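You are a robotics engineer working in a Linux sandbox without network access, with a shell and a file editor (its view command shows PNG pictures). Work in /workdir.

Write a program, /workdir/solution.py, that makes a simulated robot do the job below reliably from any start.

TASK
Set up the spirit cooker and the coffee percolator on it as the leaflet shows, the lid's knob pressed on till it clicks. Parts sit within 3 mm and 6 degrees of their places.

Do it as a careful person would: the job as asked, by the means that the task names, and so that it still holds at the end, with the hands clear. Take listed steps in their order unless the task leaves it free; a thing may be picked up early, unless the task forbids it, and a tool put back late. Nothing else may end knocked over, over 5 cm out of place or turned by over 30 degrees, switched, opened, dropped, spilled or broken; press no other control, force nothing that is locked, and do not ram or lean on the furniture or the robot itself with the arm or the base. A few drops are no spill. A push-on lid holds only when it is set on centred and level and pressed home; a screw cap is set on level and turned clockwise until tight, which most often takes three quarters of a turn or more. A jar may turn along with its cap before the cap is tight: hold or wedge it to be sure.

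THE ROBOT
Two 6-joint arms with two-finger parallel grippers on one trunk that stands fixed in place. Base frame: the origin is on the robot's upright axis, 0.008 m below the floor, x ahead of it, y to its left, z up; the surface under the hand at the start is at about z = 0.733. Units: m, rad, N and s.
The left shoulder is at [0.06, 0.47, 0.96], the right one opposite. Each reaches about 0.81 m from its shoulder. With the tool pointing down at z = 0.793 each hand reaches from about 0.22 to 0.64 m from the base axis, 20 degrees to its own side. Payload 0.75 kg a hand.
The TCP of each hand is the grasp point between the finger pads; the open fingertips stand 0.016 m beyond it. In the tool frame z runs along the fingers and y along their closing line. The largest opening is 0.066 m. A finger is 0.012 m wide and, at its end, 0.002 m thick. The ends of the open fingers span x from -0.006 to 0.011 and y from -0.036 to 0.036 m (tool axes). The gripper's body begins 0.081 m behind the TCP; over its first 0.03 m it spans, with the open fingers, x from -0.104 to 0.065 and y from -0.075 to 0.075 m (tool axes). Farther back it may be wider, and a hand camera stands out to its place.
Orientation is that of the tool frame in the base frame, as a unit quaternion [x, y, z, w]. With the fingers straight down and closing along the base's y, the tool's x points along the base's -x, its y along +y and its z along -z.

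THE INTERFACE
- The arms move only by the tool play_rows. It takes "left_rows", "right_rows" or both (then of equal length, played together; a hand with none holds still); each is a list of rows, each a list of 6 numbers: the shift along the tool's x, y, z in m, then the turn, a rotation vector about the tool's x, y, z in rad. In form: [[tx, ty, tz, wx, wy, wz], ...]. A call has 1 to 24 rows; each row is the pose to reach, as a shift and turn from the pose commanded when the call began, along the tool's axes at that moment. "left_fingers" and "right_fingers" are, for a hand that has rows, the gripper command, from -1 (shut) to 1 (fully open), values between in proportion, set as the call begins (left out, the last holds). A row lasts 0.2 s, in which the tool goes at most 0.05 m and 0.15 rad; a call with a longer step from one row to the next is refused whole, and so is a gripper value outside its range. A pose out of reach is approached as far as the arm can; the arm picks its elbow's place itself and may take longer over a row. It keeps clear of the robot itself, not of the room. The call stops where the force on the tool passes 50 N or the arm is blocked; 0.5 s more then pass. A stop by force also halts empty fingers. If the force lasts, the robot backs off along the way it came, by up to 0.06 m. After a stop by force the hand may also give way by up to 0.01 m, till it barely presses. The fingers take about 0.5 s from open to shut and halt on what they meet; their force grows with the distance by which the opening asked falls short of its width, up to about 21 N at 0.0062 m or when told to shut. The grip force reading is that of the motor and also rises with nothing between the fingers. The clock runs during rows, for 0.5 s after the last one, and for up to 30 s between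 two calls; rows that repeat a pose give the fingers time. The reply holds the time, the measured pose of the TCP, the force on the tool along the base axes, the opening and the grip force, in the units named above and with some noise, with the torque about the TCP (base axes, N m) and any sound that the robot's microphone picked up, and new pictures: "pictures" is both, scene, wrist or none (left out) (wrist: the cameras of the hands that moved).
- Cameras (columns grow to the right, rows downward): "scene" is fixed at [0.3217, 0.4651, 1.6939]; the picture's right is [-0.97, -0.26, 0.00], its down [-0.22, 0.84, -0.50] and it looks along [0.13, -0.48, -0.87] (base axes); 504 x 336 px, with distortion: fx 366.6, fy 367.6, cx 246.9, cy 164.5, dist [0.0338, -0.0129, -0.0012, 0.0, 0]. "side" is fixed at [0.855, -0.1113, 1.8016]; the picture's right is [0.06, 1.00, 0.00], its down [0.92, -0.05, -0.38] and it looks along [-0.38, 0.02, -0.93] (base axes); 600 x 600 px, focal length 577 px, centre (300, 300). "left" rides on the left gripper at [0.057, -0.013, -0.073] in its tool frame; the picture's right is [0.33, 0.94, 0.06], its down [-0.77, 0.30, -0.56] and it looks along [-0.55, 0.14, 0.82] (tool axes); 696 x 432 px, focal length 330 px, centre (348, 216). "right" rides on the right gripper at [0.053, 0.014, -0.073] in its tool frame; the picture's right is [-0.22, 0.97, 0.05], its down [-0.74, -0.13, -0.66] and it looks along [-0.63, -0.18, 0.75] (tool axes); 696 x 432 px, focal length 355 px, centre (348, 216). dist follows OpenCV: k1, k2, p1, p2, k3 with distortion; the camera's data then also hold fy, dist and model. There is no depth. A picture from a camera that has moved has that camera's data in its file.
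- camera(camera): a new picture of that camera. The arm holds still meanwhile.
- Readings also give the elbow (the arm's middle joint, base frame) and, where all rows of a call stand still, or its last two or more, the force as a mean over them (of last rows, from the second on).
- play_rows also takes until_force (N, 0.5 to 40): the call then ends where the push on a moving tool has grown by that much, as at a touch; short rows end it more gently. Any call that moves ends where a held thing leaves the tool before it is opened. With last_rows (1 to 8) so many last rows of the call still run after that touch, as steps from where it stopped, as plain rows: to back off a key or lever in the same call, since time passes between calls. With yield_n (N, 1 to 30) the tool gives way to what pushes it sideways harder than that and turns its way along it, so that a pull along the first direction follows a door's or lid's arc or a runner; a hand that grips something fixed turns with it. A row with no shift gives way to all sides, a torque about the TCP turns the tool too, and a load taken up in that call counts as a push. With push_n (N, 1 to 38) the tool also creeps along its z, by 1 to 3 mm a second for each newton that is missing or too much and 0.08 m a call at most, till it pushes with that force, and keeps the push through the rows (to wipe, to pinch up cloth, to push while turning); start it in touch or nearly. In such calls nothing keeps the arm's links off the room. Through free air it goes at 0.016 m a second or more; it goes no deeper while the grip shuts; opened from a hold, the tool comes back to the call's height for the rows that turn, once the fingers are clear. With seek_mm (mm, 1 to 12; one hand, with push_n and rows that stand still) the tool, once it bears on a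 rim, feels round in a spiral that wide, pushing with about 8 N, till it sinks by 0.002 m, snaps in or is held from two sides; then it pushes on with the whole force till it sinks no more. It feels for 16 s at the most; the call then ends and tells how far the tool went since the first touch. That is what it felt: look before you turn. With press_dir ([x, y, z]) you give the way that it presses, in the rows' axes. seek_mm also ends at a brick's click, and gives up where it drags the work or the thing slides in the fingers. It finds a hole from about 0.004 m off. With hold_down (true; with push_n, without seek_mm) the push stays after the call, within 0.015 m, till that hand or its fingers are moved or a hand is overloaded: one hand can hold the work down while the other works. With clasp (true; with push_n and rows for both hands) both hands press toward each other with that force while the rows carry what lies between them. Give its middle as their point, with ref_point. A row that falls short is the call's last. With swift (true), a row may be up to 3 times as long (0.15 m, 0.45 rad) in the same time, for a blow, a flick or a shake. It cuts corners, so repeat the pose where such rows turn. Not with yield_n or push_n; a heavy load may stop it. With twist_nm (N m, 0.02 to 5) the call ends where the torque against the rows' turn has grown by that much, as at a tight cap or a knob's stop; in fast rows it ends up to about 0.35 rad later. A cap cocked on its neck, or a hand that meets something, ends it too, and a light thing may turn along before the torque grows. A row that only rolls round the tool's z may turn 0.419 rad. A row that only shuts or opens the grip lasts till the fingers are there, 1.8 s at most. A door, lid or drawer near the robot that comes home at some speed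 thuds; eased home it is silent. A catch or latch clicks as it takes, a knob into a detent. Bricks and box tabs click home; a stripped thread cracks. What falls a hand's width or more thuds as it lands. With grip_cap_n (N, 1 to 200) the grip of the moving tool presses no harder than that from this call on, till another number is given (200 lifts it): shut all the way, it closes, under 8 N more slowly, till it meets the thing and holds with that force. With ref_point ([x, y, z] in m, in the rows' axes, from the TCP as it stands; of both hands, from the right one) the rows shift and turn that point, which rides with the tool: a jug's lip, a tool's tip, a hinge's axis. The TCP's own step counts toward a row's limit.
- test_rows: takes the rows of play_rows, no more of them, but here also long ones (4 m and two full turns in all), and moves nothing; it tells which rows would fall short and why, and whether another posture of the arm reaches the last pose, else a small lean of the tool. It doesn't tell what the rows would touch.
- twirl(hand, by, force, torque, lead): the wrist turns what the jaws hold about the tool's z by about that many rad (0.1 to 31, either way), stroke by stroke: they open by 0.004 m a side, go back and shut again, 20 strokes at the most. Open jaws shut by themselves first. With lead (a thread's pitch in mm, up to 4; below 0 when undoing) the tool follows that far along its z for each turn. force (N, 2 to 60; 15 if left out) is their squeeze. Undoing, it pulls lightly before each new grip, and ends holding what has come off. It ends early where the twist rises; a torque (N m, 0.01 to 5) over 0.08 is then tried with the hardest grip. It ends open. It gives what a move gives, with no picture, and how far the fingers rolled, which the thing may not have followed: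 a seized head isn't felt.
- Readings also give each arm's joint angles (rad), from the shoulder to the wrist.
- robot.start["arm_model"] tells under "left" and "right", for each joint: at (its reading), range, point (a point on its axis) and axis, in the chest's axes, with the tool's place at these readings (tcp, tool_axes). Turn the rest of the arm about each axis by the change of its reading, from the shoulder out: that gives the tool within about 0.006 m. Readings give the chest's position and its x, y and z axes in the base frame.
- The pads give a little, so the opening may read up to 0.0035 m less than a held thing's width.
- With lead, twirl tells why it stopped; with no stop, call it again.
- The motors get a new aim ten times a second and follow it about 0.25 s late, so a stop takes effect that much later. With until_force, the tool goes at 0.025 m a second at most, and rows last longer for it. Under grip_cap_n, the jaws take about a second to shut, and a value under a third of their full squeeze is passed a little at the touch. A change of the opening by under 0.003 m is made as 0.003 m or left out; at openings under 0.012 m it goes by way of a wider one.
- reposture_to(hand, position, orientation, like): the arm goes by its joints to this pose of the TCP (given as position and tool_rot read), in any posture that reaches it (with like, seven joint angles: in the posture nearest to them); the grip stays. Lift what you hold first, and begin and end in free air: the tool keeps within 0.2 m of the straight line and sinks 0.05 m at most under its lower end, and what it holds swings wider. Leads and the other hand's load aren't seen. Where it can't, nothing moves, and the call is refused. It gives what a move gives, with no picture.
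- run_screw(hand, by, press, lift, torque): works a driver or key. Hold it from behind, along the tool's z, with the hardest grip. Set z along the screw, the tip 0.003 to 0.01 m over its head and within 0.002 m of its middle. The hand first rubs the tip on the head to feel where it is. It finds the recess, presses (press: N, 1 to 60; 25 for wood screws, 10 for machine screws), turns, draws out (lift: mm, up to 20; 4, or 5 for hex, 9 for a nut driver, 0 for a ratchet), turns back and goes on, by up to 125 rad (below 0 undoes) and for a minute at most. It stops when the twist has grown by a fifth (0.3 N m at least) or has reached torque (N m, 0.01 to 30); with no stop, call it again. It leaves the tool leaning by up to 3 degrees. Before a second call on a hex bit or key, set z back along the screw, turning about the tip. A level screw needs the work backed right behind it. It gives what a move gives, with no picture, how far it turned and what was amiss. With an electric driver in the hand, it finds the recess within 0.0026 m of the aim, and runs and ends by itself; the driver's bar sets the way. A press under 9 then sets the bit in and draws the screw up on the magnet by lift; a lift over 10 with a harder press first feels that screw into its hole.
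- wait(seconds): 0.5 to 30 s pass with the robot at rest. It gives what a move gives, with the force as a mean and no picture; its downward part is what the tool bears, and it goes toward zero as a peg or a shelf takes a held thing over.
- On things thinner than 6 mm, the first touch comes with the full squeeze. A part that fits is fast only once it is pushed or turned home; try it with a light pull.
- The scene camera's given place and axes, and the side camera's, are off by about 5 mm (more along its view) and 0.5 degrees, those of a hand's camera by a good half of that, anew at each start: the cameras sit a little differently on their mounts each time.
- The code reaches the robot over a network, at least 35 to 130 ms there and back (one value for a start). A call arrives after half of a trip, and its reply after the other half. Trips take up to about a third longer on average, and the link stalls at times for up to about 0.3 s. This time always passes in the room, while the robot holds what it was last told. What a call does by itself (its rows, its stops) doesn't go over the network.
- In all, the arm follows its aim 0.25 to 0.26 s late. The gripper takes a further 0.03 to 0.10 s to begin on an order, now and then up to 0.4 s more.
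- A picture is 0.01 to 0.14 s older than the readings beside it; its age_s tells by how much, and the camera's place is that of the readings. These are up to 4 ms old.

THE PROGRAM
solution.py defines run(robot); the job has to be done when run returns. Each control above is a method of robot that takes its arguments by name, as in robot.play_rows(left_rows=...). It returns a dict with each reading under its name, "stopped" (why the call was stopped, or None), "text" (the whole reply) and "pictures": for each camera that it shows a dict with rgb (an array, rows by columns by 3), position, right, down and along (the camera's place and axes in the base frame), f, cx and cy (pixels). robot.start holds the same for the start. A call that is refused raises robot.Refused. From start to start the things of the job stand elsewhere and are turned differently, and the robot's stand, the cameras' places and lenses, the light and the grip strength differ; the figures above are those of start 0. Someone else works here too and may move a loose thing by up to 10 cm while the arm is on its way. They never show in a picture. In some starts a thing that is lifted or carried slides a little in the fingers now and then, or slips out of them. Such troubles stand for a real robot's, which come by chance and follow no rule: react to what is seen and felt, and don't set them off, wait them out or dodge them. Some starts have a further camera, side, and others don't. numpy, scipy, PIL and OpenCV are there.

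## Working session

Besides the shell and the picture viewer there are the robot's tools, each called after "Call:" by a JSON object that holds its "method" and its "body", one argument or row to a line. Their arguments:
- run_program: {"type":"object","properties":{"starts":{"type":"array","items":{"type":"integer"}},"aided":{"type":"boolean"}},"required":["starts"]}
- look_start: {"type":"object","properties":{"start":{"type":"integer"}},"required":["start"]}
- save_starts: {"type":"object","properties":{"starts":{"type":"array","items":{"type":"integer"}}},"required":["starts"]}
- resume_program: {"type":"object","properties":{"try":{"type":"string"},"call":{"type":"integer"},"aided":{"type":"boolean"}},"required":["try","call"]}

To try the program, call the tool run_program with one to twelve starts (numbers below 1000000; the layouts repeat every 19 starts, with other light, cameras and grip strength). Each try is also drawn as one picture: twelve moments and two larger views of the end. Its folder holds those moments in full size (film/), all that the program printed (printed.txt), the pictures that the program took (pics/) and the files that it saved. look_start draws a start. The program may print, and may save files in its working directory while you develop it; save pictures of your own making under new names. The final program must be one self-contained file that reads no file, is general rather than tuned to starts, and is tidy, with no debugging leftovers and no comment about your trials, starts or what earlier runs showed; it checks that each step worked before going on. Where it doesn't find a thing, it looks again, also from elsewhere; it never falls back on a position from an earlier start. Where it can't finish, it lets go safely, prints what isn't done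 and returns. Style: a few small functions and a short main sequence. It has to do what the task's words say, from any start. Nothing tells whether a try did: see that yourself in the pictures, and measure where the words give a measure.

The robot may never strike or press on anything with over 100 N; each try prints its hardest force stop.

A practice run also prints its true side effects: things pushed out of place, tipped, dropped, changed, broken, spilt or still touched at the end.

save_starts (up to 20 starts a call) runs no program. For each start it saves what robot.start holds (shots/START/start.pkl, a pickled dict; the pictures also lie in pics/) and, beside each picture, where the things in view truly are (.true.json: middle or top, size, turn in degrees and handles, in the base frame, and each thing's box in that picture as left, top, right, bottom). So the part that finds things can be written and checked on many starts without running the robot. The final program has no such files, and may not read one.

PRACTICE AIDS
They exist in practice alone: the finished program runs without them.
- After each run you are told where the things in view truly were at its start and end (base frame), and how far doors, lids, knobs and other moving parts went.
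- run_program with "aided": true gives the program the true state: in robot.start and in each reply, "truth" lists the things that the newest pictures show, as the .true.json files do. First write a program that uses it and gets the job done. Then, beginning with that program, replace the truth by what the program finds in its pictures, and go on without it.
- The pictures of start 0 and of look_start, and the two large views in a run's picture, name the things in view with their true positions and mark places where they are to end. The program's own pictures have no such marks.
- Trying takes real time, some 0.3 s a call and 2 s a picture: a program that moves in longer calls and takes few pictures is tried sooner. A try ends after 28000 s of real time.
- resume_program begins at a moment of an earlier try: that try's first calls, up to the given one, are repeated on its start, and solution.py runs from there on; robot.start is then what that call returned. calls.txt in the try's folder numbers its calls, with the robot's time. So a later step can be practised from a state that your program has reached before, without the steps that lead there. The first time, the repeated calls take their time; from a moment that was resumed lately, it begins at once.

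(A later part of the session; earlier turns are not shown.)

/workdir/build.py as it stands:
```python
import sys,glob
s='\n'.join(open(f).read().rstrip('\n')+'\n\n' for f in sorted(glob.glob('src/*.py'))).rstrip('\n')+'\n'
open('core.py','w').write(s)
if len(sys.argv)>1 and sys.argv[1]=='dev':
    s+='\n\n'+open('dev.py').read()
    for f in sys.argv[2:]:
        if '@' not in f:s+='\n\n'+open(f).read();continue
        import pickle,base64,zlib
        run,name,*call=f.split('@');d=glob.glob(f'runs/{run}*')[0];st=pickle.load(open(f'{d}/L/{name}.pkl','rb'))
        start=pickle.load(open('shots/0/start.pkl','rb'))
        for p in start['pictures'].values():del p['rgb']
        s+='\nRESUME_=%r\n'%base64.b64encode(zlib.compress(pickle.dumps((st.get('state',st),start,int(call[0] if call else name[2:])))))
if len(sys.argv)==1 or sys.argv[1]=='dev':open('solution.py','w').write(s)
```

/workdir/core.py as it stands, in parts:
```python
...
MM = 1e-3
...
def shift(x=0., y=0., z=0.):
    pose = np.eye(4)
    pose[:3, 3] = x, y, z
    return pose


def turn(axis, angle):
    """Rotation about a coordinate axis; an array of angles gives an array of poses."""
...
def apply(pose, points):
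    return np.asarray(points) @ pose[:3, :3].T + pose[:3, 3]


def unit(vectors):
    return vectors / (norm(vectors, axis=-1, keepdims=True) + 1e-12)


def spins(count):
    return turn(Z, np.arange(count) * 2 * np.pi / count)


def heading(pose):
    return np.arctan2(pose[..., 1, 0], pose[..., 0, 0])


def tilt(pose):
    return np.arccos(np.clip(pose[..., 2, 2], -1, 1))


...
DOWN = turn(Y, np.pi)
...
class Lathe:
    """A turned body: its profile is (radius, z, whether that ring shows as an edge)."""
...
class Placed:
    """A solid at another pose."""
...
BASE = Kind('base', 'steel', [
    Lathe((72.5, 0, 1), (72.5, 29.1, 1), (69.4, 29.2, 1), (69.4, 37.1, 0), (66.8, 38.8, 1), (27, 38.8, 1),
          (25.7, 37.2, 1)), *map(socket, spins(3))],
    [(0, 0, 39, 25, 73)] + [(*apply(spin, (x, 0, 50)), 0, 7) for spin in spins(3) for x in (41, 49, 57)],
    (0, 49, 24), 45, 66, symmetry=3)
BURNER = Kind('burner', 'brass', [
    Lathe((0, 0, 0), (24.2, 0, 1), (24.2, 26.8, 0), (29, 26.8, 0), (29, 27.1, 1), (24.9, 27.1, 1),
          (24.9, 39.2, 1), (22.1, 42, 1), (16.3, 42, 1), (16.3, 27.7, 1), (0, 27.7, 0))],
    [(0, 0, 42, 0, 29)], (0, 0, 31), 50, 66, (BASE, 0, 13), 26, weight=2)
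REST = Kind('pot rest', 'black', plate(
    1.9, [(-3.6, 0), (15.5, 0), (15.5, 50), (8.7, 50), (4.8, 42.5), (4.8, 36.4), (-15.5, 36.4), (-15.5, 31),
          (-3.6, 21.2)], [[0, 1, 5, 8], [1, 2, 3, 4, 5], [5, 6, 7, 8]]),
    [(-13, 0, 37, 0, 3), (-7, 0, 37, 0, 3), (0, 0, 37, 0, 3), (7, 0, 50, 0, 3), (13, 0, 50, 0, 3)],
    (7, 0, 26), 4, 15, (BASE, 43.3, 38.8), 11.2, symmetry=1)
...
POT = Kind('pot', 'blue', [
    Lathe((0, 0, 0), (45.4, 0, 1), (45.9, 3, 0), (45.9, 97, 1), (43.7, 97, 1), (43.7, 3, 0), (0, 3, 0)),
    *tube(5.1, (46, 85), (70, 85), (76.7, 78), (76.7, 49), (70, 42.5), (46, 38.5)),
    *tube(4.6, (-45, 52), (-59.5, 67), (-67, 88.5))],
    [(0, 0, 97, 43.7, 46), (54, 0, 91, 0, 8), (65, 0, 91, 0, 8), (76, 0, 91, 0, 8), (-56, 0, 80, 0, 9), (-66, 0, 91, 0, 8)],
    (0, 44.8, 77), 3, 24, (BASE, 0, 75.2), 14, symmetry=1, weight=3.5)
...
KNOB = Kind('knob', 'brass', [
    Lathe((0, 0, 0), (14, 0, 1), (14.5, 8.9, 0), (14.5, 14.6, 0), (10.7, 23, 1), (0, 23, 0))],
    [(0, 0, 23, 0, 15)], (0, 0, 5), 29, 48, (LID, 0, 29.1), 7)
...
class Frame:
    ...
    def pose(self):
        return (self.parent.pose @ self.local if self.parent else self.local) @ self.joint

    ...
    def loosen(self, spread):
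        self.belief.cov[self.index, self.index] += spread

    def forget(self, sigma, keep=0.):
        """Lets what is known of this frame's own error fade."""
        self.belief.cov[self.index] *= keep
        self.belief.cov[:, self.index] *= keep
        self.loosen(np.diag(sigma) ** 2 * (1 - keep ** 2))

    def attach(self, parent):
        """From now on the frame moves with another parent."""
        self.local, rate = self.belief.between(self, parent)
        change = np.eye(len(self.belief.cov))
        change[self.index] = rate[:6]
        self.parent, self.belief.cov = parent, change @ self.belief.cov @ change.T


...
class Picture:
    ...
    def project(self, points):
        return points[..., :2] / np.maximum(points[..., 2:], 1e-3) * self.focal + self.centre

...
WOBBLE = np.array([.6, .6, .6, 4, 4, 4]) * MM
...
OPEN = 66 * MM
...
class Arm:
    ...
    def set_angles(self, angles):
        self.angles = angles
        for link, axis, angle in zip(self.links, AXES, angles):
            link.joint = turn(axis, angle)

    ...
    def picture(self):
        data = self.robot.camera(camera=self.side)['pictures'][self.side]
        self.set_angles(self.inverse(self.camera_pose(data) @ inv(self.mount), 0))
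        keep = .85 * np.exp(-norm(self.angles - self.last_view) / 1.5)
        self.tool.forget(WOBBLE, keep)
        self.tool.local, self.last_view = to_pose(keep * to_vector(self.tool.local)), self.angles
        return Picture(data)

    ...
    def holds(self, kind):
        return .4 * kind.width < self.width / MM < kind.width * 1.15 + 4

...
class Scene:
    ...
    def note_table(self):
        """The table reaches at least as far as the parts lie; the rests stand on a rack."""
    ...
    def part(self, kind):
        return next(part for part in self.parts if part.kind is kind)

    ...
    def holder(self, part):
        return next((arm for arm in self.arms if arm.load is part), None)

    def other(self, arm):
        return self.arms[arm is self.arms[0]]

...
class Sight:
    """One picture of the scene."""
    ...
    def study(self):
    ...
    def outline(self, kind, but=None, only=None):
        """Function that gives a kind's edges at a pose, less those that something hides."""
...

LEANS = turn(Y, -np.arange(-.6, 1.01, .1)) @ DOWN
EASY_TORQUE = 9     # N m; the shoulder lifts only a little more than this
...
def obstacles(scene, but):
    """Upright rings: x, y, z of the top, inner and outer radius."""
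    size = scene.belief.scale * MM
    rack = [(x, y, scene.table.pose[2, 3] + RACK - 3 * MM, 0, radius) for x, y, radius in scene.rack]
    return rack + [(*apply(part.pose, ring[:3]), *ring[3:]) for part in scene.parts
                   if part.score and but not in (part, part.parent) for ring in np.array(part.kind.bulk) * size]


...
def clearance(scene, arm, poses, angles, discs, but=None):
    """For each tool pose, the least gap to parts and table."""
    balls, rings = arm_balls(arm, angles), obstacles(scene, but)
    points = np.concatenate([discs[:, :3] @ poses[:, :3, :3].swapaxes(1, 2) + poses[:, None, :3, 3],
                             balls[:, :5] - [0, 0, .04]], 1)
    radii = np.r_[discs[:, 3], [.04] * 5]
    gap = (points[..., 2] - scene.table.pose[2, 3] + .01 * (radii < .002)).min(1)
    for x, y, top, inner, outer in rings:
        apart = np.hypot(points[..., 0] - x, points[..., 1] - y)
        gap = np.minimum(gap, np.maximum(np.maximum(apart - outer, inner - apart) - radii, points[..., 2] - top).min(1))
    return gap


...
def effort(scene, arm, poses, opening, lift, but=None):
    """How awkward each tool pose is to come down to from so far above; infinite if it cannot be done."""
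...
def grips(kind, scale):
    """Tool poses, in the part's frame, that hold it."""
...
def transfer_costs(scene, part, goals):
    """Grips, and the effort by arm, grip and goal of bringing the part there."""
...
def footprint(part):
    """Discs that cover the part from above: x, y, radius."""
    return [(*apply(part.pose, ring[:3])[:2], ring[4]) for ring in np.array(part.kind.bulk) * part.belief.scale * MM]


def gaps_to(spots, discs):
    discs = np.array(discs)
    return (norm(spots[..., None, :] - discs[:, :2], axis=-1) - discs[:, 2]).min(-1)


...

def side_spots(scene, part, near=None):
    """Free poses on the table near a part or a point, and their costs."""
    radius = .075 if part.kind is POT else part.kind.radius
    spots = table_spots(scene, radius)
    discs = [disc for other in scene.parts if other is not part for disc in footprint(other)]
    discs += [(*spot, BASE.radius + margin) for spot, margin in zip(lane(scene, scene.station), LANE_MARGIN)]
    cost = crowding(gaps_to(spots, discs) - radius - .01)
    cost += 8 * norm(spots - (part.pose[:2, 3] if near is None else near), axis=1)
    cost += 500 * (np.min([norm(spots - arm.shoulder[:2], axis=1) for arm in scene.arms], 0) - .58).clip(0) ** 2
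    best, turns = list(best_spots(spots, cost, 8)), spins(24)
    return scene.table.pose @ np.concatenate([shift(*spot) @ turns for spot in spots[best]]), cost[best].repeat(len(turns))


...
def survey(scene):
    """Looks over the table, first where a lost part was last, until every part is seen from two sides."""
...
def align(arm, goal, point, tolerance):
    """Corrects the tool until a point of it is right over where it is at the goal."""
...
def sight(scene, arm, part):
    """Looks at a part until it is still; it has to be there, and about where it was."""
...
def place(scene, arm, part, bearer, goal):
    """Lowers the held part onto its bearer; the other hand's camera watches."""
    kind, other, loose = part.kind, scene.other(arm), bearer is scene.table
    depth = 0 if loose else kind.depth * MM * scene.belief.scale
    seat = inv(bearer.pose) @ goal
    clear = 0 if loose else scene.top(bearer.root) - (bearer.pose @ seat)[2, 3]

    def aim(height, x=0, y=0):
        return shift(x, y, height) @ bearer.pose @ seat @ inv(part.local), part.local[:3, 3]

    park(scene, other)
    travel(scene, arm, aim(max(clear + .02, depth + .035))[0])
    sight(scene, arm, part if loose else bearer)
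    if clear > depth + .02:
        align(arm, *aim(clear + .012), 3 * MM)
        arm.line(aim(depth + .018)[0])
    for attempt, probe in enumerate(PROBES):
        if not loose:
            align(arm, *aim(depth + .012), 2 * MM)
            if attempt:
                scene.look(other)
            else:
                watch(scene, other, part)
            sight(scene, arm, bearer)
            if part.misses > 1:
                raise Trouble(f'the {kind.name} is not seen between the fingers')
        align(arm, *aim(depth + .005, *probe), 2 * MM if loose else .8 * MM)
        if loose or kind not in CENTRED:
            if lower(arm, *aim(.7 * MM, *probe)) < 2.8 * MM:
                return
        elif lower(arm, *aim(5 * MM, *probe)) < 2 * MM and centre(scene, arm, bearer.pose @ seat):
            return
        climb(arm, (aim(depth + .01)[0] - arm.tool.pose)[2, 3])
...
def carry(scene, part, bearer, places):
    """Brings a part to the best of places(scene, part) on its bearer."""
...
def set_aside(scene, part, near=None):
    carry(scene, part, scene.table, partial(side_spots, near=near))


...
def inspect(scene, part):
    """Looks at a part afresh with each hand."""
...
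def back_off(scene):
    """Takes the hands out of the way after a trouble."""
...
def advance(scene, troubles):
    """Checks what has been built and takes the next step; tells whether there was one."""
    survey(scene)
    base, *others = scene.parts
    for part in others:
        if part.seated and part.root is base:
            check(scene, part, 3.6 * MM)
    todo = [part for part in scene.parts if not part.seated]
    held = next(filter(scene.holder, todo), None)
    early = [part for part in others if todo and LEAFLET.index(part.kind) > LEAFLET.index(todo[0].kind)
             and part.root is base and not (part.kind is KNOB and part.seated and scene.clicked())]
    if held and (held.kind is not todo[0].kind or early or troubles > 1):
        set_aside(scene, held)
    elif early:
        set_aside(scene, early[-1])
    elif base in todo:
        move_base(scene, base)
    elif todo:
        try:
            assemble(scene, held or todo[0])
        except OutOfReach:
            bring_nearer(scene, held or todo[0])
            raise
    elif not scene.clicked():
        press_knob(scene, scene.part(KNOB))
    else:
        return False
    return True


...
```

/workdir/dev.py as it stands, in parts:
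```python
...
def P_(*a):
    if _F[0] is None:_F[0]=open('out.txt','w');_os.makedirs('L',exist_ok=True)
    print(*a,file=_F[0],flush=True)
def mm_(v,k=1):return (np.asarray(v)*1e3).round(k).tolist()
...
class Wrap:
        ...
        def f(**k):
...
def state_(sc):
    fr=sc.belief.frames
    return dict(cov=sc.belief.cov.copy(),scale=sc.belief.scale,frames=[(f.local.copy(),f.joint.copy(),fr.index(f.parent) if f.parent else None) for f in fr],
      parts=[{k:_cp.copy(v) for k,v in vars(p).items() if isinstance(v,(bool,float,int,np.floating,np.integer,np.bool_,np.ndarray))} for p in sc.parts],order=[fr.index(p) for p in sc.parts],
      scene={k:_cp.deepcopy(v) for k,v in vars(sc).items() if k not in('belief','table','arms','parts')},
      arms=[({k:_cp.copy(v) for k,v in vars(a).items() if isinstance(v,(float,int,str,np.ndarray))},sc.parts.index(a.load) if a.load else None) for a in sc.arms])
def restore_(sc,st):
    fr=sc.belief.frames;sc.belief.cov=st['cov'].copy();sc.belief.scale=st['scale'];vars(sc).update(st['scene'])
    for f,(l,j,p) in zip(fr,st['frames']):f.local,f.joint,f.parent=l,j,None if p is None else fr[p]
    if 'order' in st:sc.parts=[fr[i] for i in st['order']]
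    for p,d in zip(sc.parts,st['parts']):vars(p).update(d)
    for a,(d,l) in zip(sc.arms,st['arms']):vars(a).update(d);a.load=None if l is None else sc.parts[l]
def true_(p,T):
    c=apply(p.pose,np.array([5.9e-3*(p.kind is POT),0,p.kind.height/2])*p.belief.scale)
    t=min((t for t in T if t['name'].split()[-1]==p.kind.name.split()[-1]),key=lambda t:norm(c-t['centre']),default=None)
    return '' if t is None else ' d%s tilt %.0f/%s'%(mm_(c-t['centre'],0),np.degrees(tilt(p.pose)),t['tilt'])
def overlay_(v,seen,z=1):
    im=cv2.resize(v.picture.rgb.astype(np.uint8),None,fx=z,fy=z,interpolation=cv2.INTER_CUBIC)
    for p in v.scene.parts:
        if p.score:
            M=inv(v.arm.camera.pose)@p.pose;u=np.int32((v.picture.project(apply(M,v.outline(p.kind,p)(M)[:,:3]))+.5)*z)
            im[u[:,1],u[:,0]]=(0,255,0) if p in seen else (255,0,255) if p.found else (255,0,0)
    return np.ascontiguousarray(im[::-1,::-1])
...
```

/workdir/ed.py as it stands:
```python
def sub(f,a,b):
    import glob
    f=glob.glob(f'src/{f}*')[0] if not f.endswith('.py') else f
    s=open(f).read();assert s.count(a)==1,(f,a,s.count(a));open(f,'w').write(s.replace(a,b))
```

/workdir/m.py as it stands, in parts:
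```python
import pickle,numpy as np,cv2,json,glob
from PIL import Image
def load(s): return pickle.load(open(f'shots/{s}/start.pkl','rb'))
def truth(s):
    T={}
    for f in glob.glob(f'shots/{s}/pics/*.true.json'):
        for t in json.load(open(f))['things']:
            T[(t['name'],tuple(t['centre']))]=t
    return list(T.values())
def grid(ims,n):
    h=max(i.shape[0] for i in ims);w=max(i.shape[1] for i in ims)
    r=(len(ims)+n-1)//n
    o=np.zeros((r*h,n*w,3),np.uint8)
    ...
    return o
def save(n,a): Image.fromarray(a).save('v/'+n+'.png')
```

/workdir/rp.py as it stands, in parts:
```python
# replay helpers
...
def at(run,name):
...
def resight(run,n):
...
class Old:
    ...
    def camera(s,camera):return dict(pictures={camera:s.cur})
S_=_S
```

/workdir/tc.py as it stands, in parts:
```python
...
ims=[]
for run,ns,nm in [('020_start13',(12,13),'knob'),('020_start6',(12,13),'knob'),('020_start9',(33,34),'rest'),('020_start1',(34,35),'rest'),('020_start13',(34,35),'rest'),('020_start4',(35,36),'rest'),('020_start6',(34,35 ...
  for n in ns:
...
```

View /workdir/v/a.png

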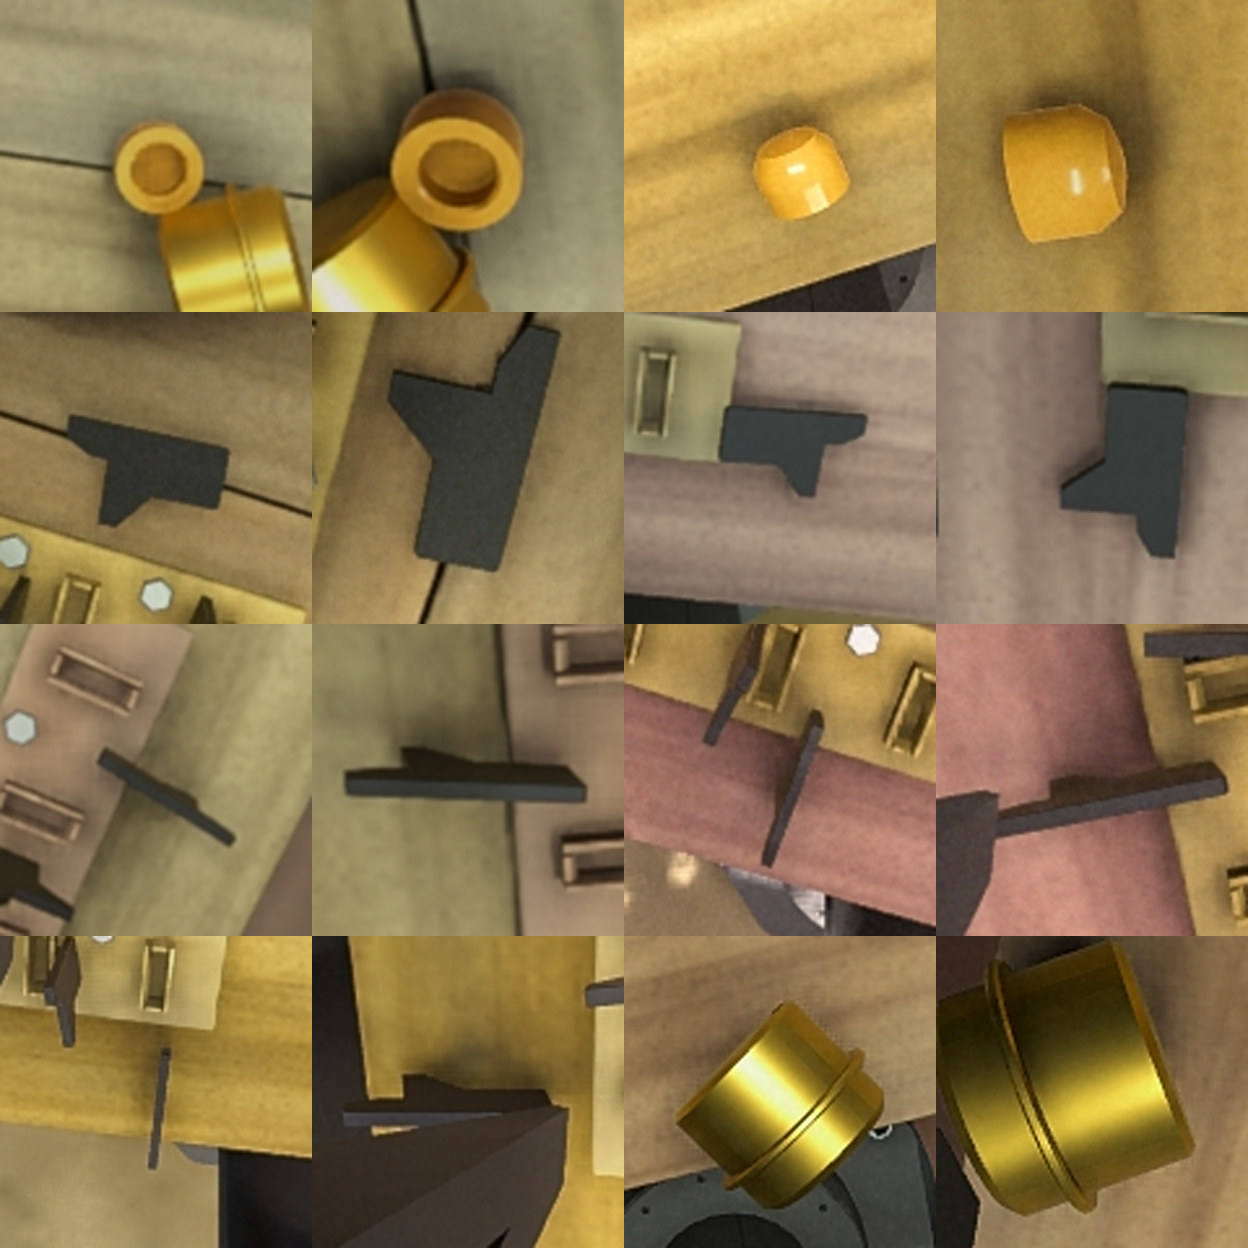

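```bash
cd /workdir
python - <<'E'
from ed import sub
sub('30',"""    weight: float = 1       # at most, in N
""","""    weight: float = 1       # at most, in N
    righted: object = None  # of a toppled part: what it is once turned back, and the pose of that in it
    stance: object = None
""")
sub('30',"Lathe((0, 0, 0), (14, 0, 1), (14.5, 8.9, 0)","Lathe((0, 9, 0), (9, 9, 0), (9, 0, 1), (14, 0, 1), (14.5, 8.9, 0)")
sub('30',"""
LEAFLET = [""","""

def topple(kind, origin, rotation, top, radius, grip, **more):
    \"\"\"The same part lying on another face, as a kind of its own.\"\"\"
    stance = shift(*np.multiply(origin, MM)) @ rotation
    return replace(kind, solids=[Placed(solid, stance) for solid in kind.solids], bulk=[(0, 0, top, 0, radius)],
                   grip=grip, symmetry=18, righted=kind, stance=stance, **more)


KNOB_ON_SIDE = topple(KNOB, (-11.5, 0, 14.5), turn(Y, np.pi / 2), 29, 16, (.5, 0, 6.5))
TOPPLED = [KNOB_ON_SIDE, topple(KNOB_ON_SIDE, (-14, 0, 11.5), turn(Y, np.pi / 2), 23, 15, (.5, 0, 4)),
           topple(BURNER, (-21, 0, 23.9), turn(Y, 1.41), 57, 33, (16.5, 0, 22)),
           topple(REST, (25, 0, 6), turn(Y, -1.31), 34, 25, (-2, 0, 9))] + [
    topple(REST, (-25, 0, 3), turn(Y, np.pi / 2) @ turn(Z, side * np.pi / 2), 5, 25, (8.7, 0, 0), width=31, opening=44)
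    for side in (-1, 1)]
LEAFLET = [""")
sub('30',"""        self.headings = spins(18)[:18 // self.symmetry if self.symmetry and self.radius > .02 else 1]
""","""        # the headings that a search tries: small parts look quite different in each, large ones only in details
        self.aspects = spins(12 if self.symmetry and self.radius < .04 else 1)
        self.headings = spins(18)[:18 // self.symmetry if self.symmetry and self.radius > .04 else 1]
""")
sub('30',"symmetry=18, righted","symmetry=1, righted")
sub('40',"""        self.kind, self.score, self.found, self.seated = kind, 0., False, False
""","""        self.kind, self.step, self.score, self.found, self.seated = kind, LEAFLET.index(kind), 0., False, False
""")
sub('40',"""    def heading_clear(self):""","""    @property
    def stance(self):
        return self.belief.grow @ self.kind.stance @ inv(self.belief.grow)

    def turn_back(self):
        \"\"\"From now on a toppled part counts as what it is when righted.\"\"\"
        self.joint = self.stance
        self.attach(self.parent)
        self.joint, self.kind = shift(), self.kind.righted

    def heading_clear(self):""")
sub('40',"""    def between(self, frame, other):""","""    @property
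    def grow(self):
        return np.diag([self.scale] * 3 + [1])

    def between(self, frame, other):""")
sub('70',"base, grow = self.part(BASE), np.diag([self.belief.scale] * 3 + [1])","base, grow = self.part(BASE), self.belief.grow")
sub('70',"inv(self.arm.camera.pose), np.diag([self.belief.scale] * 3 + [1])","inv(self.arm.camera.pose), self.belief.grow")
sub('70',"kind.headings = turn(Z, [heading(base.pose)])","kind.aspects, kind.headings = turn(Z, [heading(base.pose)]), spins(1)")
sub('70',"self.rack, self.border, self.station = [], None, None","self.rack, self.border, self.station, self.pictures = [], None, None, 0")
sub('70',"""        return Sight(self, arm).study()""","""        self.pictures += 1
        return Sight(self, arm).study()""")
sub('70',"""        part.misses = 2
        part.attach(bearer)""","""        part.misses = 2
        if part.kind.righted and tilt(part.pose) > .7:
            part.turn_back()
        part.attach(bearer)""")
sub('70',"""        missing = dict.fromkeys(stack if part is base else part.kind for part in parts if not part.found)
        finds = sorted((find for kind in missing for find in self.search(kind)), key=lambda find: -find[0])
""","""        missing = {stack if part is base else LEAFLET[part.step]: None for part in parts if not part.found}
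        if self.scene.pictures > 6:     # what has not been found upright by now may have toppled
            missing |= {kind: part for part in parts for kind in TOPPLED if not part.found and kind.name == part.kind.name}
        finds = sorted((find for item in missing.items() for find in self.search(*item)), key=lambda find: -find[0])
""")
sub('70',"def search(self, kind):","def search(self, kind, part=None):")
sub('70',"self.picture, self.outline(kind), self","self.picture, self.outline(kind, part), self")
sub('70',"""np.array([18, 18, 6, 20, 20, 200, 5])""","""np.array([18, 18, 6, 20, 100 if kind.righted else 20, 200, 5])""")
sub('70',"""spread, 1)
                              for spin in (spins(12) if kind is REST else kind.headings[:1])]""","""spread, 1) for spin in kind.aspects]""")
sub('70',"""        finds, turns = [], inv(kind.headings[0]) @ kind.headings
""","""        finds = []
""")
sub('70',"(kind is REST or all(norm(","(len(kind.aspects) > 1 or all(norm(")
sub('70',"spread, 3) for spin in turns)","spread, 3) for spin in kind.headings)")
sub('70',"""< .85 * max(kind.radius, other.kind.radius)]""","""< .85 * max(kind.radius, other.kind.radius) and not kind.righted]""")
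sub('70',"""        part.parent, part.seated, part.confirmed, part.votes[:] = self.scene.table, kind not in LEAFLET, False, 0
""","""        part.parent, part.confirmed, part.votes[:] = self.scene.table, False, 0
        part.seated = kind not in LEAFLET + TOPPLED     # the base, bearing parts
        part.kind = BASE if part.seated else kind
""")
sub('70',"""        part.forget([.04, .04, .0003, .002, .002, .2 if kind.symmetry else 1e-4])
""","""        part.forget([.04, .04, .0003, .002, .002, .2 if kind.symmetry else 1e-4])
        if kind.name == REST.name and self.scene.rack:      # it may now be on the rack, beside it or across its edge
            part.loosen(np.diag([0, 0, .005, .05, .1, 0]) ** 2)
""")
sub('80',"around = spins(1 if kind is REST else 24)","around = spins(1 if x else 24)")
sub('80',"""    return scene.table.pose @ np.concatenate([shift(*spot) @ turns for spot in spots[best]]), cost[best].repeat(len(turns))
""","""    if part.kind.righted:
        turns = turns @ inv(part.stance)
    return scene.table.pose @ np.concatenate([shift(*spot) @ turns for spot in spots[best]]), cost[best].repeat(len(turns))
""")
E
cat > tl.py <<'E'
from rp import *
ims=[]
cases=[('021_start40',(16,17,18),1),('020_start13',(8,9),1),('020_start9',(12,13),1),('020_start13',(12,13),10),('020_start6',(12,13),10),('020_start9',(33,34),2),('020_start1',(34,35),4),('020_start13',(34,35),4),('020_start4',(35,36),4),('020_start6',(34,35),4),
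('020_start1',(10,11),1),('020_start1',(14,15),10),('020_start4',(13,14),10),('020_start9',(16,17),10),('020_start1',(29,30),2),('020_start13',(29,30),2),('020_start4',(30,31),2),('020_start6',(29,30),2)]
se=Sight.search
def nm(k):return k.name[-6:]+(str(TOPPLED.index(k)) if k in TOPPLED else '')
def search(s,k,*a):
    t=time.time();r=se(s,k,*a);print('    ',nm(k),'%.1fs'%(time.time()-t),[(round(float(f[0]),2),round(np.degrees(heading(s.arm.camera.pose@f[2])))) for f in sorted(r,key=lambda f:-f[0])][:5]) if r else 0;return r
Sight.search=search
for c in eval(sys.argv[1]):
  run,ns,i=cases[c];sc=None
  for n in ns:
    v=resight(run,n)
    if sc is None:
        sc=v.scene;sc.pictures=10
        for p in sc.parts:
            if not p.found and p is not sc.parts[i]:p.found=True;p.local=shift(5,5)
    else:
        arm=sc.arms[v.arm.side=='right']
        for a,b in zip(sc.arms,v.scene.arms):a.set_angles(b.angles);a.width=b.width
        v.scene,v.belief,v.arm=sc,sc.belief,arm;arm.tool.forget(WOBBLE,.5)
    t=time.time();seen=v.study();p=sc.parts[i]
    M,k=p.pose,p.kind
    while k.righted:M,k=M@k.stance,k.righted
    cen=apply(M,[0,0,k.height/2]);tr=min((t for t in S_['truth'] if t['name'].split()[-1]==k.name.split()[-1]),key=lambda t:norm(cen-t['centre']))
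    print(c,run,n,'%.1fs'%(time.time()-t),nm(p.kind),p.found,p.confirmed,'%.2f'%p.score,mm_(cen-tr['centre'],0),round(np.degrees(tilt(M))),tr['tilt'])
    u=v.picture.size-np.int32(v.picture.project(apply(inv(v.arm.camera.pose),tr['centre'])));u=u.clip(0)*2
    ims.append(np.pad(overlay_(v,seen,2),((120,120),(120,120),(0,0)))[u[1]:u[1]+240,u[0]:u[0]+240])
save('l%d'%c,grid(ims,6))
E
cat par.sh; ./par.sh tl.py "range(7)" "range(7,18)"
```

```text
#!/bin/bash
OMP_NUM_THREADS=1 OPENBLAS_NUM_THREADS=1 python $1 "$2" > /tmp/a 2>&1 & sleep 1; OMP_NUM_THREADS=1 OPENBLAS_NUM_THREADS=1 python $1 "$3" > /tmp/b 2>&1; wait; cat /tmp/a /tmp/b
     burner2 2.0s [(0.81, 106), (0.8, 106), (0.78, 106), (0.78, 106), (0.78, 106)]
0 021_start40 16 2.3s burner2 True False 0.75 [2.0, -1.0, 3.0] 81 81
0 021_start40 17 0.1s burner2 True True 0.78 [2.0, -1.0, 2.0] 81 81
0 021_start40 18 0.1s burner2 True True 0.71 [2.0, -1.0, 2.0] 81 81
     burner2 1.2s [(0.74, -62), (0.73, -62), (0.73, -62), (0.72, -62), (0.68, -62)]
1 020_start13 8 1.4s burner2 True False 0.68 [-2.0, -0.0, -1.0] 81 81
1 020_start13 9 0.1s burner2 True True 0.67 [-2.0, -1.0, -1.0] 81 81
     burner2 4.4s [(0.79, -148), (0.78, -148), (0.76, -149), (0.58, -1), (0.56, 122)]
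2 020_start9 12 4.9s burner2 True False 0.74 [-6.0, 1.0, -1.0] 81 81
2 020_start9 13 0.1s burner2 True True 0.79 [-6.0, 1.0, -1.0] 81 81
     knob 0.1s [(0.6, -5)]
     knob0 1.2s [(0.71, -66), (0.71, -66), (0.7, -66), (0.68, 111), (0.68, 111)]
     knob1 1.1s [(0.94, 104), (0.93, 103), (0.93, -45), (0.93, -15), (0.93, 164)]
3 020_start13 12 2.5s knob1 True False 0.83 [-2.0, 1.0, -0.0] 180 179
3 020_start13 13 0.1s knob1 True True 0.78 [-2.0, 1.0, -0.0] 180 179
     knob 0.3s [(0.55, 0)]
     knob0 3.4s [(0.89, 9), (0.88, 10), (0.88, 10), (0.88, 10), (0.88, 9)]
4 020_start6 12 6.9s knob0 True False 0.84 [-7.0, -5.0, 1.0] 90 90
4 020_start6 13 0.1s knob0 True True 0.71 [-6.0, -4.0, 1.0] 90 90
     t rest3 4.9s [(0.68, 2), (0.67, 2), (0.65, 21), (0.64, -159), (0.64, -178)]
     t rest4 4.9s [(0.93, 95), (0.92, 95), (0.92, 95)]
5 020_start9 33 19.9s t rest4 True False 0.93 [-5.0, 4.0, 3.0] 91 90
5 020_start9 34 0.1s t rest4 True True 0.85 [-6.0, 4.0, 1.0] 89 90
     t rest 2.6s [(0.79, 6), (0.78, 6), (0.77, 6), (0.77, 6), (0.76, 21)]
     t rest3 2.4s [(0.67, -163), (0.66, -163), (0.65, 17), (0.63, -8)]
     t rest5 2.0s [(0.81, -87), (0.81, -87), (0.81, -87), (0.8, -87), (0.76, -86)]
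6 020_start1 34 9.5s t rest5 True False 0.83 [7.0, -0.0, 0.0] 95 99
6 020_start1 35 0.1s t rest5 True True 0.88 [7.0, 1.0, 2.0] 100 99
     t rest 2.8s [(0.84, -9), (0.84, -9), (0.84, -9), (0.84, -9), (0.84, -9)]
     t rest3 3.0s [(0.76, -5), (0.76, -5), (0.76, -5), (0.75, -178), (0.75, -178)]
     t rest5 3.7s [(0.55, -89)]
7 020_start13 34 13.1s t rest True False 0.83 [-2.0, 2.0, 3.0] 1 0
7 020_start13 35 0.1s t rest True True 0.78 [-2.0, 2.0, 1.0] 0 0
     t rest3 3.1s [(0.81, -7), (0.79, -7), (0.79, -7), (0.71, 175), (0.7, 175)]
8 020_start4 35 13.7s t rest3 True False 0.80 [-2.0, -2.0, -2.0] 83 83
8 020_start4 36 0.1s t rest3 True True 0.92 [0.0, -3.0, 1.0] 82 83
     t rest 3.2s [(0.79, 18), (0.77, 18), (0.77, 17), (0.76, 18), (0.76, 18)]
     t rest3 2.8s [(0.94, 5), (0.94, 5), (0.94, 5), (0.94, 5), (0.94, 5)]
     t rest4 2.9s [(0.55, -167), (0.55, -167)]
9 020_start6 34 12.1s t rest3 True False 0.93 [-5.0, -2.0, 1.0] 74 69
9 020_start6 35 0.1s t rest3 True False 0.93 [-5.0, -2.0, 1.0] 74 69
     burner 0.4s [(0.8, -1), (0.79, -4)]
10 020_start1 10 5.0s burner True False 0.82 [2.0, -2.0, -1.0] 0 0
10 020_start1 11 0.1s burner True True 0.81 [3.0, -2.0, -1.0] 0 0
     knob 0.3s [(0.81, -4)]
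     knob0 3.3s [(0.72, 117), (0.71, 117), (0.7, 35), (0.7, -61), (0.7, -61)]
     knob1 3.3s [(0.71, 31), (0.7, 91), (0.7, 31), (0.7, -61), (0.69, 151)]
11 020_start1 14 7.0s knob True False 0.84 [5.0, -4.0, -0.0] 0 0
11 020_start1 15 0.1s knob True False 0.85 [5.0, -3.0, -0.0] 0 0
     knob 0.2s [(0.81, 4)]
     knob0 2.1s [(0.69, 175), (0.64, 21), (0.62, -95), (0.62, 0), (0.62, 5)]
     knob1 2.1s [(0.62, -83), (0.62, -174), (0.62, 126), (0.62, -174), (0.61, -82)]
12 020_start4 13 4.5s knob True False 0.82 [-0.0, -4.0, 1.0] 0 0
12 020_start4 14 0.1s knob True True 0.75 [-1.0, -4.0, 1.0] 0 0
     knob 0.2s [(0.91, 2)]
     knob0 2.4s [(0.79, -155), (0.72, 179), (0.66, 26), (0.65, 28), (0.63, 97)]
     knob1 2.5s [(0.7, 178), (0.7, -2), (0.7, 176), (0.7, 149), (0.69, -152)]
13 020_start9 16 5.2s knob True False 0.89 [-4.0, 1.0, -0.0] 0 0
13 020_start9 17 0.1s knob True True 0.85 [-4.0, 1.0, -0.0] 0 0
     t rest 3.0s [(0.77, 20), (0.77, 20), (0.76, 20), (0.76, -10), (0.75, 20)]
     t rest3 2.7s [(0.72, -173), (0.72, -173), (0.68, 7), (0.67, 7), (0.67, 7)]
14 020_start1 29 11.4s t rest True False 0.78 [3.0, 1.0, -4.0] 1 0
14 020_start1 30 0.1s t rest True False 0.86 [5.0, 1.0, -3.0] 0 0
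     t rest3 3.2s [(0.65, 168), (0.64, 16), (0.63, 16), (0.62, 16), (0.62, -164)]
15 020_start13 29 12.7s t rest3 True False 0.65 [-4.0, 3.0, -12.0] 75 0
     t rest 3.0s [(0.86, -9), (0.86, -9), (0.86, -9), (0.86, -9), (0.86, -9)]
15 020_start13 30 12.9s t rest True False 0.85 [-2.0, 2.0, -1.0] 1 0
     t rest 4.3s [(0.75, -14), (0.75, -14), (0.73, -3), (0.73, -13), (0.73, -13)]
     t rest3 5.0s [(0.67, 18), (0.66, 18), (0.66, 18), (0.65, 18), (0.65, -146)]
16 020_start4 30 19.0s t rest True False 0.67 [2.0, -1.0, 5.0] 0 0
16 020_start4 31 0.1s t rest True True 0.87 [1.0, -2.0, 1.0] 0 0
     t rest 3.7s [(0.87, 17), (0.87, 17), (0.87, 17), (0.83, 17)]
     t rest3 3.6s [(0.81, -170), (0.75, -170), (0.73, -170), (0.66, 9), (0.66, 9)]
     t rest4 4.0s [(0.56, -171), (0.56, -171)]
17 020_start6 29 15.2s t rest3 True False 0.80 [-4.0, -3.0, -12.0] 74 0
     t rest 3.6s [(0.87, 11), (0.86, 11), (0.83, 11), (0.7, 17), (0.7, 17)]
17 020_start6 30 13.8s t rest True False 0.89 [-4.0, -3.0, 2.0] 0 0
```

```bash
cd /workdir && python - <<'E'
from ed import sub
sub('10',"import dataclass, replace","import dataclass, field, replace")
sub('30',"    stance: object = None\n","    stance: np.ndarray = field(default_factory=shift)\n")
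sub('70',"if self.scene.pictures > 6:     # what has not been found upright by now may have toppled","if self.scene.rack or self.scene.pictures > 20:     # what is missing by now may have toppled")
sub('70',"""        if kind is REST:        # it stands out""","""        if kind.righted:
            factors.append(.88)
        if kind.name == REST.name:      # it stands out""")
sub('70',"abs(unit(pose[:3, 3]) @ pose[:3, 1]) / .2]","abs(unit(pose[:3, 3]) @ (pose @ kind.stance)[:3, 1]) / .2]")
E
cat > tu.py <<'E'
from rp import *
import os
rng=np.random.default_rng(1)
for ki in eval(sys.argv[1]):
  kind=TOPPLED[ki];res=[]
  for run in range(31,43):
    d=f'021_start{run}';ats=sorted(int(os.path.basename(f)[2:-4]) for f in glob.glob(f'runs/{d}/L/at*.pkl'))
    for k in range(3):
        for a in ats:
            sc,_=at(d,'at%d'%a)
            if sc.parts[0].seated:break
        p=next(p for p in sc.parts if p.kind.name==kind.name);p.kind=kind
        while 1:
            xy=p.local[:2,3]+rng.normal(size=2)*.035
            if gaps_to(xy,[d_ for o in sc.parts if o is not p for d_ in footprint(o)])>kind.radius:break
        p.local=shift(*xy)@turn(Z,rng.uniform(0,7));t=time.time()
        goals,extra=side_spots(sc,p);holds,c=transfer_costs(sc,p,goals);c=c+0*extra
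        a,h,g=np.unravel_index(c.argmin(),c.shape)
        res.append('%.1f(%.0f/%.0f)'%(c.min(),np.degrees(tilt(p.pose@holds[h]@DOWN)),np.degrees(tilt(goals[g]@holds[h]@DOWN))) if np.isfinite(c.min()) else 'X')
  print(ki,kind.name,'%.1fs'%(time.time()-t),res.count('X'),*res)
E
./par.sh tu.py "(0,1,2)" "(3,4,5)"
```

```text
0 knob 0.1s 15 X X X 11.6(40/50) 8.6(29/61) 5.3(29/61) 6.7(23/67) X X X 6.7(29/61) 9.7(23/67) 5.6(34/56) X X X 7.8(23/67) X 6.9(29/61) 5.8(34/56) 6.1(29/61) 4.2(34/56) X 4.5(34/56) 7.5(29/61) 4.3(29/61) 7.0(29/61) 6.0(34/56) 8.0(34/56) X X 9.0(29/61) X X 6.0(29/61) 6.3(29/61)
1 knob 0.1s 13 X X X X X X 8.1(23/67) 7.9(29/61) X 5.8(29/61) 8.5(29/61) 8.6(34/56) 5.7(29/61) 7.0(29/61) X X 10.4(23/67) 8.1(34/56) 5.7(34/56) 8.6(29/61) 4.5(34/56) 6.5(23/67) 4.2(34/56) 4.4(34/56) X 5.4(29/61) 4.5(34/56) 7.1(34/56) 9.1(34/56) 9.0(46/44) X 7.2(23/67) X 9.1(34/56) 4.8(34/56) X
2 burner 0.1s 4 3.1(23/58) 3.0(34/46) 2.8(34/46) 4.1(17/64) 4.4(11/69) 4.6(29/52) 5.3(29/52) 8.0(23/58) X 2.6(29/52) 2.4(34/46) X 5.0(6/75) 5.0(29/52) 5.0(6/75) 5.2(6/75) 4.7(6/75) 2.5(34/46) 3.1(17/64) 3.3(23/58) 4.4(11/69) 5.1(29/52) X X 2.4(34/46) 3.7(17/64) 3.4(23/58) 2.4(34/46) 3.4(34/46) 2.4(34/46) 2.5(34/46) 2.5(34/46) 2.5(34/46) 2.7(34/46) 2.8(23/58) 2.5(34/46)
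3 pot rest 0.1s 5 4.6(34/41) 3.2(34/41) 4.5(34/41) 4.7(34/41) 4.9(23/52) 4.6(34/41) 4.9(34/41) 4.8(34/41) 2.8(23/52) 5.0(29/46) 2.6(34/41) 3.7(23/52) 4.6(34/41) 7.3(34/41) X 11.3(17/58) 4.8(34/41) 9.1(0/75) 6.1(11/64) 5.0(23/52) 5.2(34/41) 5.0(34/41) 9.2(17/58) 6.1(6/69) X 4.9(23/52) 4.6(34/41) 6.1(17/58) 5.0(29/46) 4.1(29/46) X X X 3.0(17/58) 4.6(34/41) 5.8(34/41)
4 pot rest 0.1s 33 X 4.5(34/56) X X X X X 5.0(34/56) X X X X X X X X X X X 5.5(29/61) X X X X X X X X X X X X X X X X
5 pot rest 0.1s 29 X X X X X X X 7.0(34/56) X 5.2(34/56) X X 5.6(34/56) X X 5.3(34/56) X X X 7.5(23/67) X X 7.2(34/56) X X X X X X 10.4(23/67) X X X X X X
```

```bash
cd /workdir && python - <<'E'
from ed import sub
sub('80',"np.arange(-.6, 1.01, .1)","np.arange(-.7, 1.01, .1)")
sub('80',"""    gap = (points[..., 2] - scene.table.pose[2, 3] + .01 * (radii < .002)).min(1)
""","""    lowest = points[..., 2] - np.outer(np.sin(tilt(poses)), np.r_[discs[:, 3], [0] * 5])
    gap = (lowest - scene.table.pose[2, 3] + .01 * (radii < .002)).min(1)       # the fingertips may touch the table
""")
sub('80',"""    if part.kind.righted:
        turns = turns @ inv(part.stance)
    return scene.table.pose @ np.concatenate([shift(*spot) @ turns for spot in spots[best]]), cost[best].repeat(len(turns))
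""","""    poses = scene.table.pose @ np.concatenate([shift(*spot) @ turns for spot in spots[best]])
    cost = cost[best].repeat(len(turns))
    return righting(scene, part, poses, cost) if part.kind.righted else (poses, cost)
""")
sub('80',"""def side_spots(""","""def righting(scene, part, poses, cost):
    \"\"\"A toppled part is turned back as it is set down, or else laid where a leaning hand can take it.\"\"\"
    holds = grips(part.kind, scene.belief.scale)
    leaning = poses @ holds[tilt(inv(part.stance) @ holds @ DOWN) < .9, None]
    later = np.min([effort(scene, arm, leaning, OPEN, .05, part) for arm in scene.arms], (0, 1))
    return np.r_[poses @ inv(part.stance), poses], np.r_[cost, cost + 15 + later.clip(0, 20)]


def side_spots(""")
sub('80',"""0, radius) for x, y, radius in scene.rack]""","""0, radius) for x, y, radius in scene.rack
            if not (but and but.kind.righted)]""")
sub('tu.py',"c=c+0*extra","c=c+extra-extra.min()")
sub('90',"LEAFLET.index(part.kind) > LEAFLET.index(todo[0].kind)","part.step > todo[0].step")
sub('90',"""    if held and (held.kind is not todo[0].kind or early or troubles > 1):
        set_aside(scene, held)
    elif early:
        set_aside(scene, early[-1])
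""","""    misplaced = [part for part in todo if part.kind.righted] + early
    if held and (held.step > todo[0].step or misplaced or troubles > 1):
        set_aside(scene, held)
    elif misplaced:
        set_aside(scene, misplaced[-1])
""")
sub('90',"""        if not loose:
            align(arm, *aim(depth + .012), 2 * MM)""","""        if not loose or kind.righted:
            align(arm, *aim(depth + .012), 2 * MM)""")
sub('90',"""            sight(scene, arm, bearer)
            if part.misses > 1:""","""            sight(scene, arm, mark)
            if part.misses > 1 and not loose:""")
sub('90',"    sight(scene, arm, part if loose else bearer)\n","    sight(scene, arm, mark)\n")
sub('90',"    seat = inv(bearer.pose) @ goal\n","    seat, mark = inv(bearer.pose) @ goal, part if loose else bearer\n")
sub('dev.py',"""    c=apply(p.pose,np.array([5.9e-3*(p.kind is POT),0,p.kind.height/2])*p.belief.scale)
""","""    M,k=p.pose,p.kind
    while k.righted:M,k=M@p.belief.grow@k.stance@inv(p.belief.grow),k.righted
    c=apply(M,np.array([5.9e-3*(k is POT),0,k.height/2])*p.belief.scale)
""")
sub('dev.py',"np.degrees(tilt(p.pose)),t['tilt'])","np.degrees(tilt(M)),t['tilt'])")
sub('dev.py',"order=[fr.index(p) for p in sc.parts],","order=[fr.index(p) for p in sc.parts],kinds=[(LEAFLET+TOPPLED).index(p.kind) for p in sc.parts],")
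sub('dev.py',"    for a,(d,l) in zip(sc.arms,st['arms'])","    for p,k in zip(sc.parts,st.get('kinds',[])):p.kind=(LEAFLET+TOPPLED)[k]\n    for a,(d,l) in zip(sc.arms,st['arms'])")
E
./par.sh tu.py "(0,1,2)" "(3,4,5)"
```

```text
0 knob 0.5s 2 17.9(0/0) 17.8(0/0) 18.0(0/0) 25.9(40/40) 13.6(29/61) 8.4(34/56) 13.1(29/61) 18.3(6/6) 19.8(6/6) 18.1(0/0) 9.3(34/56) 19.1(17/17) 6.7(34/56) 18.1(0/0) 19.2(6/6) X 7.4(40/50) 24.8(23/23) 10.3(29/61) 5.7(40/50) 9.5(29/61) 4.4(40/50) 18.2(6/6) 4.7(40/50) 8.1(34/56) 7.8(29/61) 7.7(34/56) 6.5(34/56) 4.7(40/50) 17.8(0/0) 20.1(6/6) 12.6(29/61) X 18.1(0/0) 10.0(29/61) 8.9(40/50)
1 knob 0.6s 4 X 21.7(34/34) 18.5(0/0) 24.1(23/23) 24.0(17/17) 29.4(23/23) 18.6(0/0) 10.2(29/61) X 8.6(29/61) 11.2(29/61) 9.3(34/56) 7.5(34/56) 10.0(29/61) 18.6(0/0) X 20.6(17/17) 8.7(34/56) 6.7(34/56) 8.5(40/50) 4.8(40/50) 7.4(34/56) 4.5(34/56) 4.7(34/56) 22.6(0/0) 5.9(34/56) 4.7(34/56) 6.9(40/50) 4.8(40/50) 11.1(46/44) X 19.5(17/17) 19.6(0/0) 9.3(34/56) 5.4(40/50) 21.8(6/6)
2 burner 0.4s 1 3.1(23/58) 3.1(34/46) 2.7(40/41) 4.0(17/64) 5.5(11/69) 5.3(34/46) 5.3(29/52) 8.0(23/58) 16.5(6/6) 3.5(34/46) 2.8(40/41) 16.1(6/6) 10.1(11/69) 6.8(29/52) 9.8(11/69) 6.9(11/69) 6.1(11/69) 2.4(40/41) 3.4(23/58) 3.5(23/58) 5.2(11/69) 5.7(29/52) X 17.1(6/6) 3.0(40/41) 5.2(17/64) 4.4(40/41) 2.5(40/41) 3.3(40/41) 2.4(34/46) 2.6(40/41) 2.6(40/41) 2.8(40/41) 2.9(34/46) 3.4(29/52) 2.8(34/46)
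3 pot rest 0.4s 3 2.9(23/52) 2.4(34/41) 2.5(34/41) 2.5(34/41) 4.1(17/58) 3.4(29/46) 2.8(34/41) 2.7(34/41) 2.7(23/52) 5.9(29/46) 3.8(40/35) 5.2(23/52) 3.1(23/52) 5.3(34/41) 16.9(0/0) 17.9(11/11) 4.6(17/58) 18.2(6/6) 6.6(34/41) 5.3(34/41) 3.2(34/41) 2.8(34/41) 17.7(6/6) 6.7(23/52) 17.3(17/17) 3.3(17/58) 2.6(34/41) 5.9(40/35) 3.8(29/46) 4.5(29/46) X X X 3.1(17/58) 3.8(40/35) 3.6(40/35)
4 pot rest 0.4s 5 4.2(34/56) 4.2(34/56) 4.4(34/56) 4.3(34/56) 4.7(34/56) 21.1(6/6) 20.3(11/11) 4.8(34/56) 4.3(34/56) 24.4(17/17) X 25.0(11/11) 4.3(34/56) 4.3(34/56) 19.9(0/0) 9.2(40/50) 8.9(34/56) 10.0(23/67) 4.9(34/56) 6.2(29/61) 5.4(34/56) 9.2(23/67) 4.9(29/61) 6.8(34/56) 11.9(17/73) X 22.5(29/29) 8.7(29/61) 20.2(6/6) 20.2(6/6) X X X 8.6(23/67) 4.2(34/56) 4.2(34/56)
5 pot rest 0.3s 1 8.0(34/56) 19.7(0/0) 9.3(23/67) 5.6(40/50) 22.7(6/6) 5.1(34/56) 4.2(34/56) 4.2(34/56) 4.4(34/56) 6.2(34/56) 6.3(34/56) 6.3(34/56) 4.4(34/56) 4.2(34/56) 4.3(34/56) 5.8(34/56) 5.8(34/56) 23.9(11/11) 4.7(34/56) 8.1(40/50) 8.1(34/56) 5.3(40/50) 4.6(34/56) 22.8(11/11) 19.7(0/0) 19.9(6/6) 4.4(34/56) 20.4(11/11) 20.2(6/6) 11.8(23/67) 7.5(40/50) 9.7(23/67) X 5.0(29/61) 4.5(34/56) 4.3(34/56)
```

```bash
cd /workdir && cat > x_top.py <<'E'
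def _run(robot):
    sc=Scene(robot);survey(sc);sc.note_table();sc.station=sc.parts[0].pose[:2,3];rng=np.random.default_rng(int(sc.belief.scale*1e6))
    def tr(p):return [(t['centre'],t['tilt']) for t in _S['truth'] if t['name'].split()[-1]==p.kind.name.split()[-1] and norm(p.pose[:2,3]-t['centre'][:2])<.05]
    for i,ki in ((1,2),(10,int(rng.integers(2))),(2,3),(3,4+int(rng.integers(2)))):
        p=sc.parts[i];k=TOPPLED[ki]
        try:
            st=TOPPLED[0].stance if ki==1 else k.stance
            def places(sc,p):
                g,c=side_spots(sc,p);return g@shift(z=.002)@st,c+rng.uniform(0,12,len(c))
            P_('TOPPLE',i,ki);carry(sc,p,sc.table,places);p.found=p.confirmed=False
            if ki==1:
                survey(sc);st=k.stance
                def places(sc,p):
                    g,c=side_spots(sc,p);n=len(g)//2;return g[n:]@shift(z=.002)@st,c[:n]
                carry(sc,p,sc.table,places);p.found=p.confirmed=False
        except Trouble as e:
            P_('TROUBLE toppling',e);back_off(sc)
        for n in range(6):
            try:
                survey(sc);P_('STATE',i,TOPPLED.index(p.kind) if p.kind.righted else 'up',tr(p),'call',_S['n'],'look',_S['looks'])
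                if not p.kind.righted and not sc.holder(p):
                    inspect(sc,p);P_('FINAL',i,ki,p.found,tr(p))
                    if p.found:break
                else:set_aside(sc,p)
            except Trouble as e:
                P_('TROUBLE righting',e);back_off(sc)
                if 'make out' in str(e):return
E
python build.py dev x_top.py
```

```text
(no output)
```

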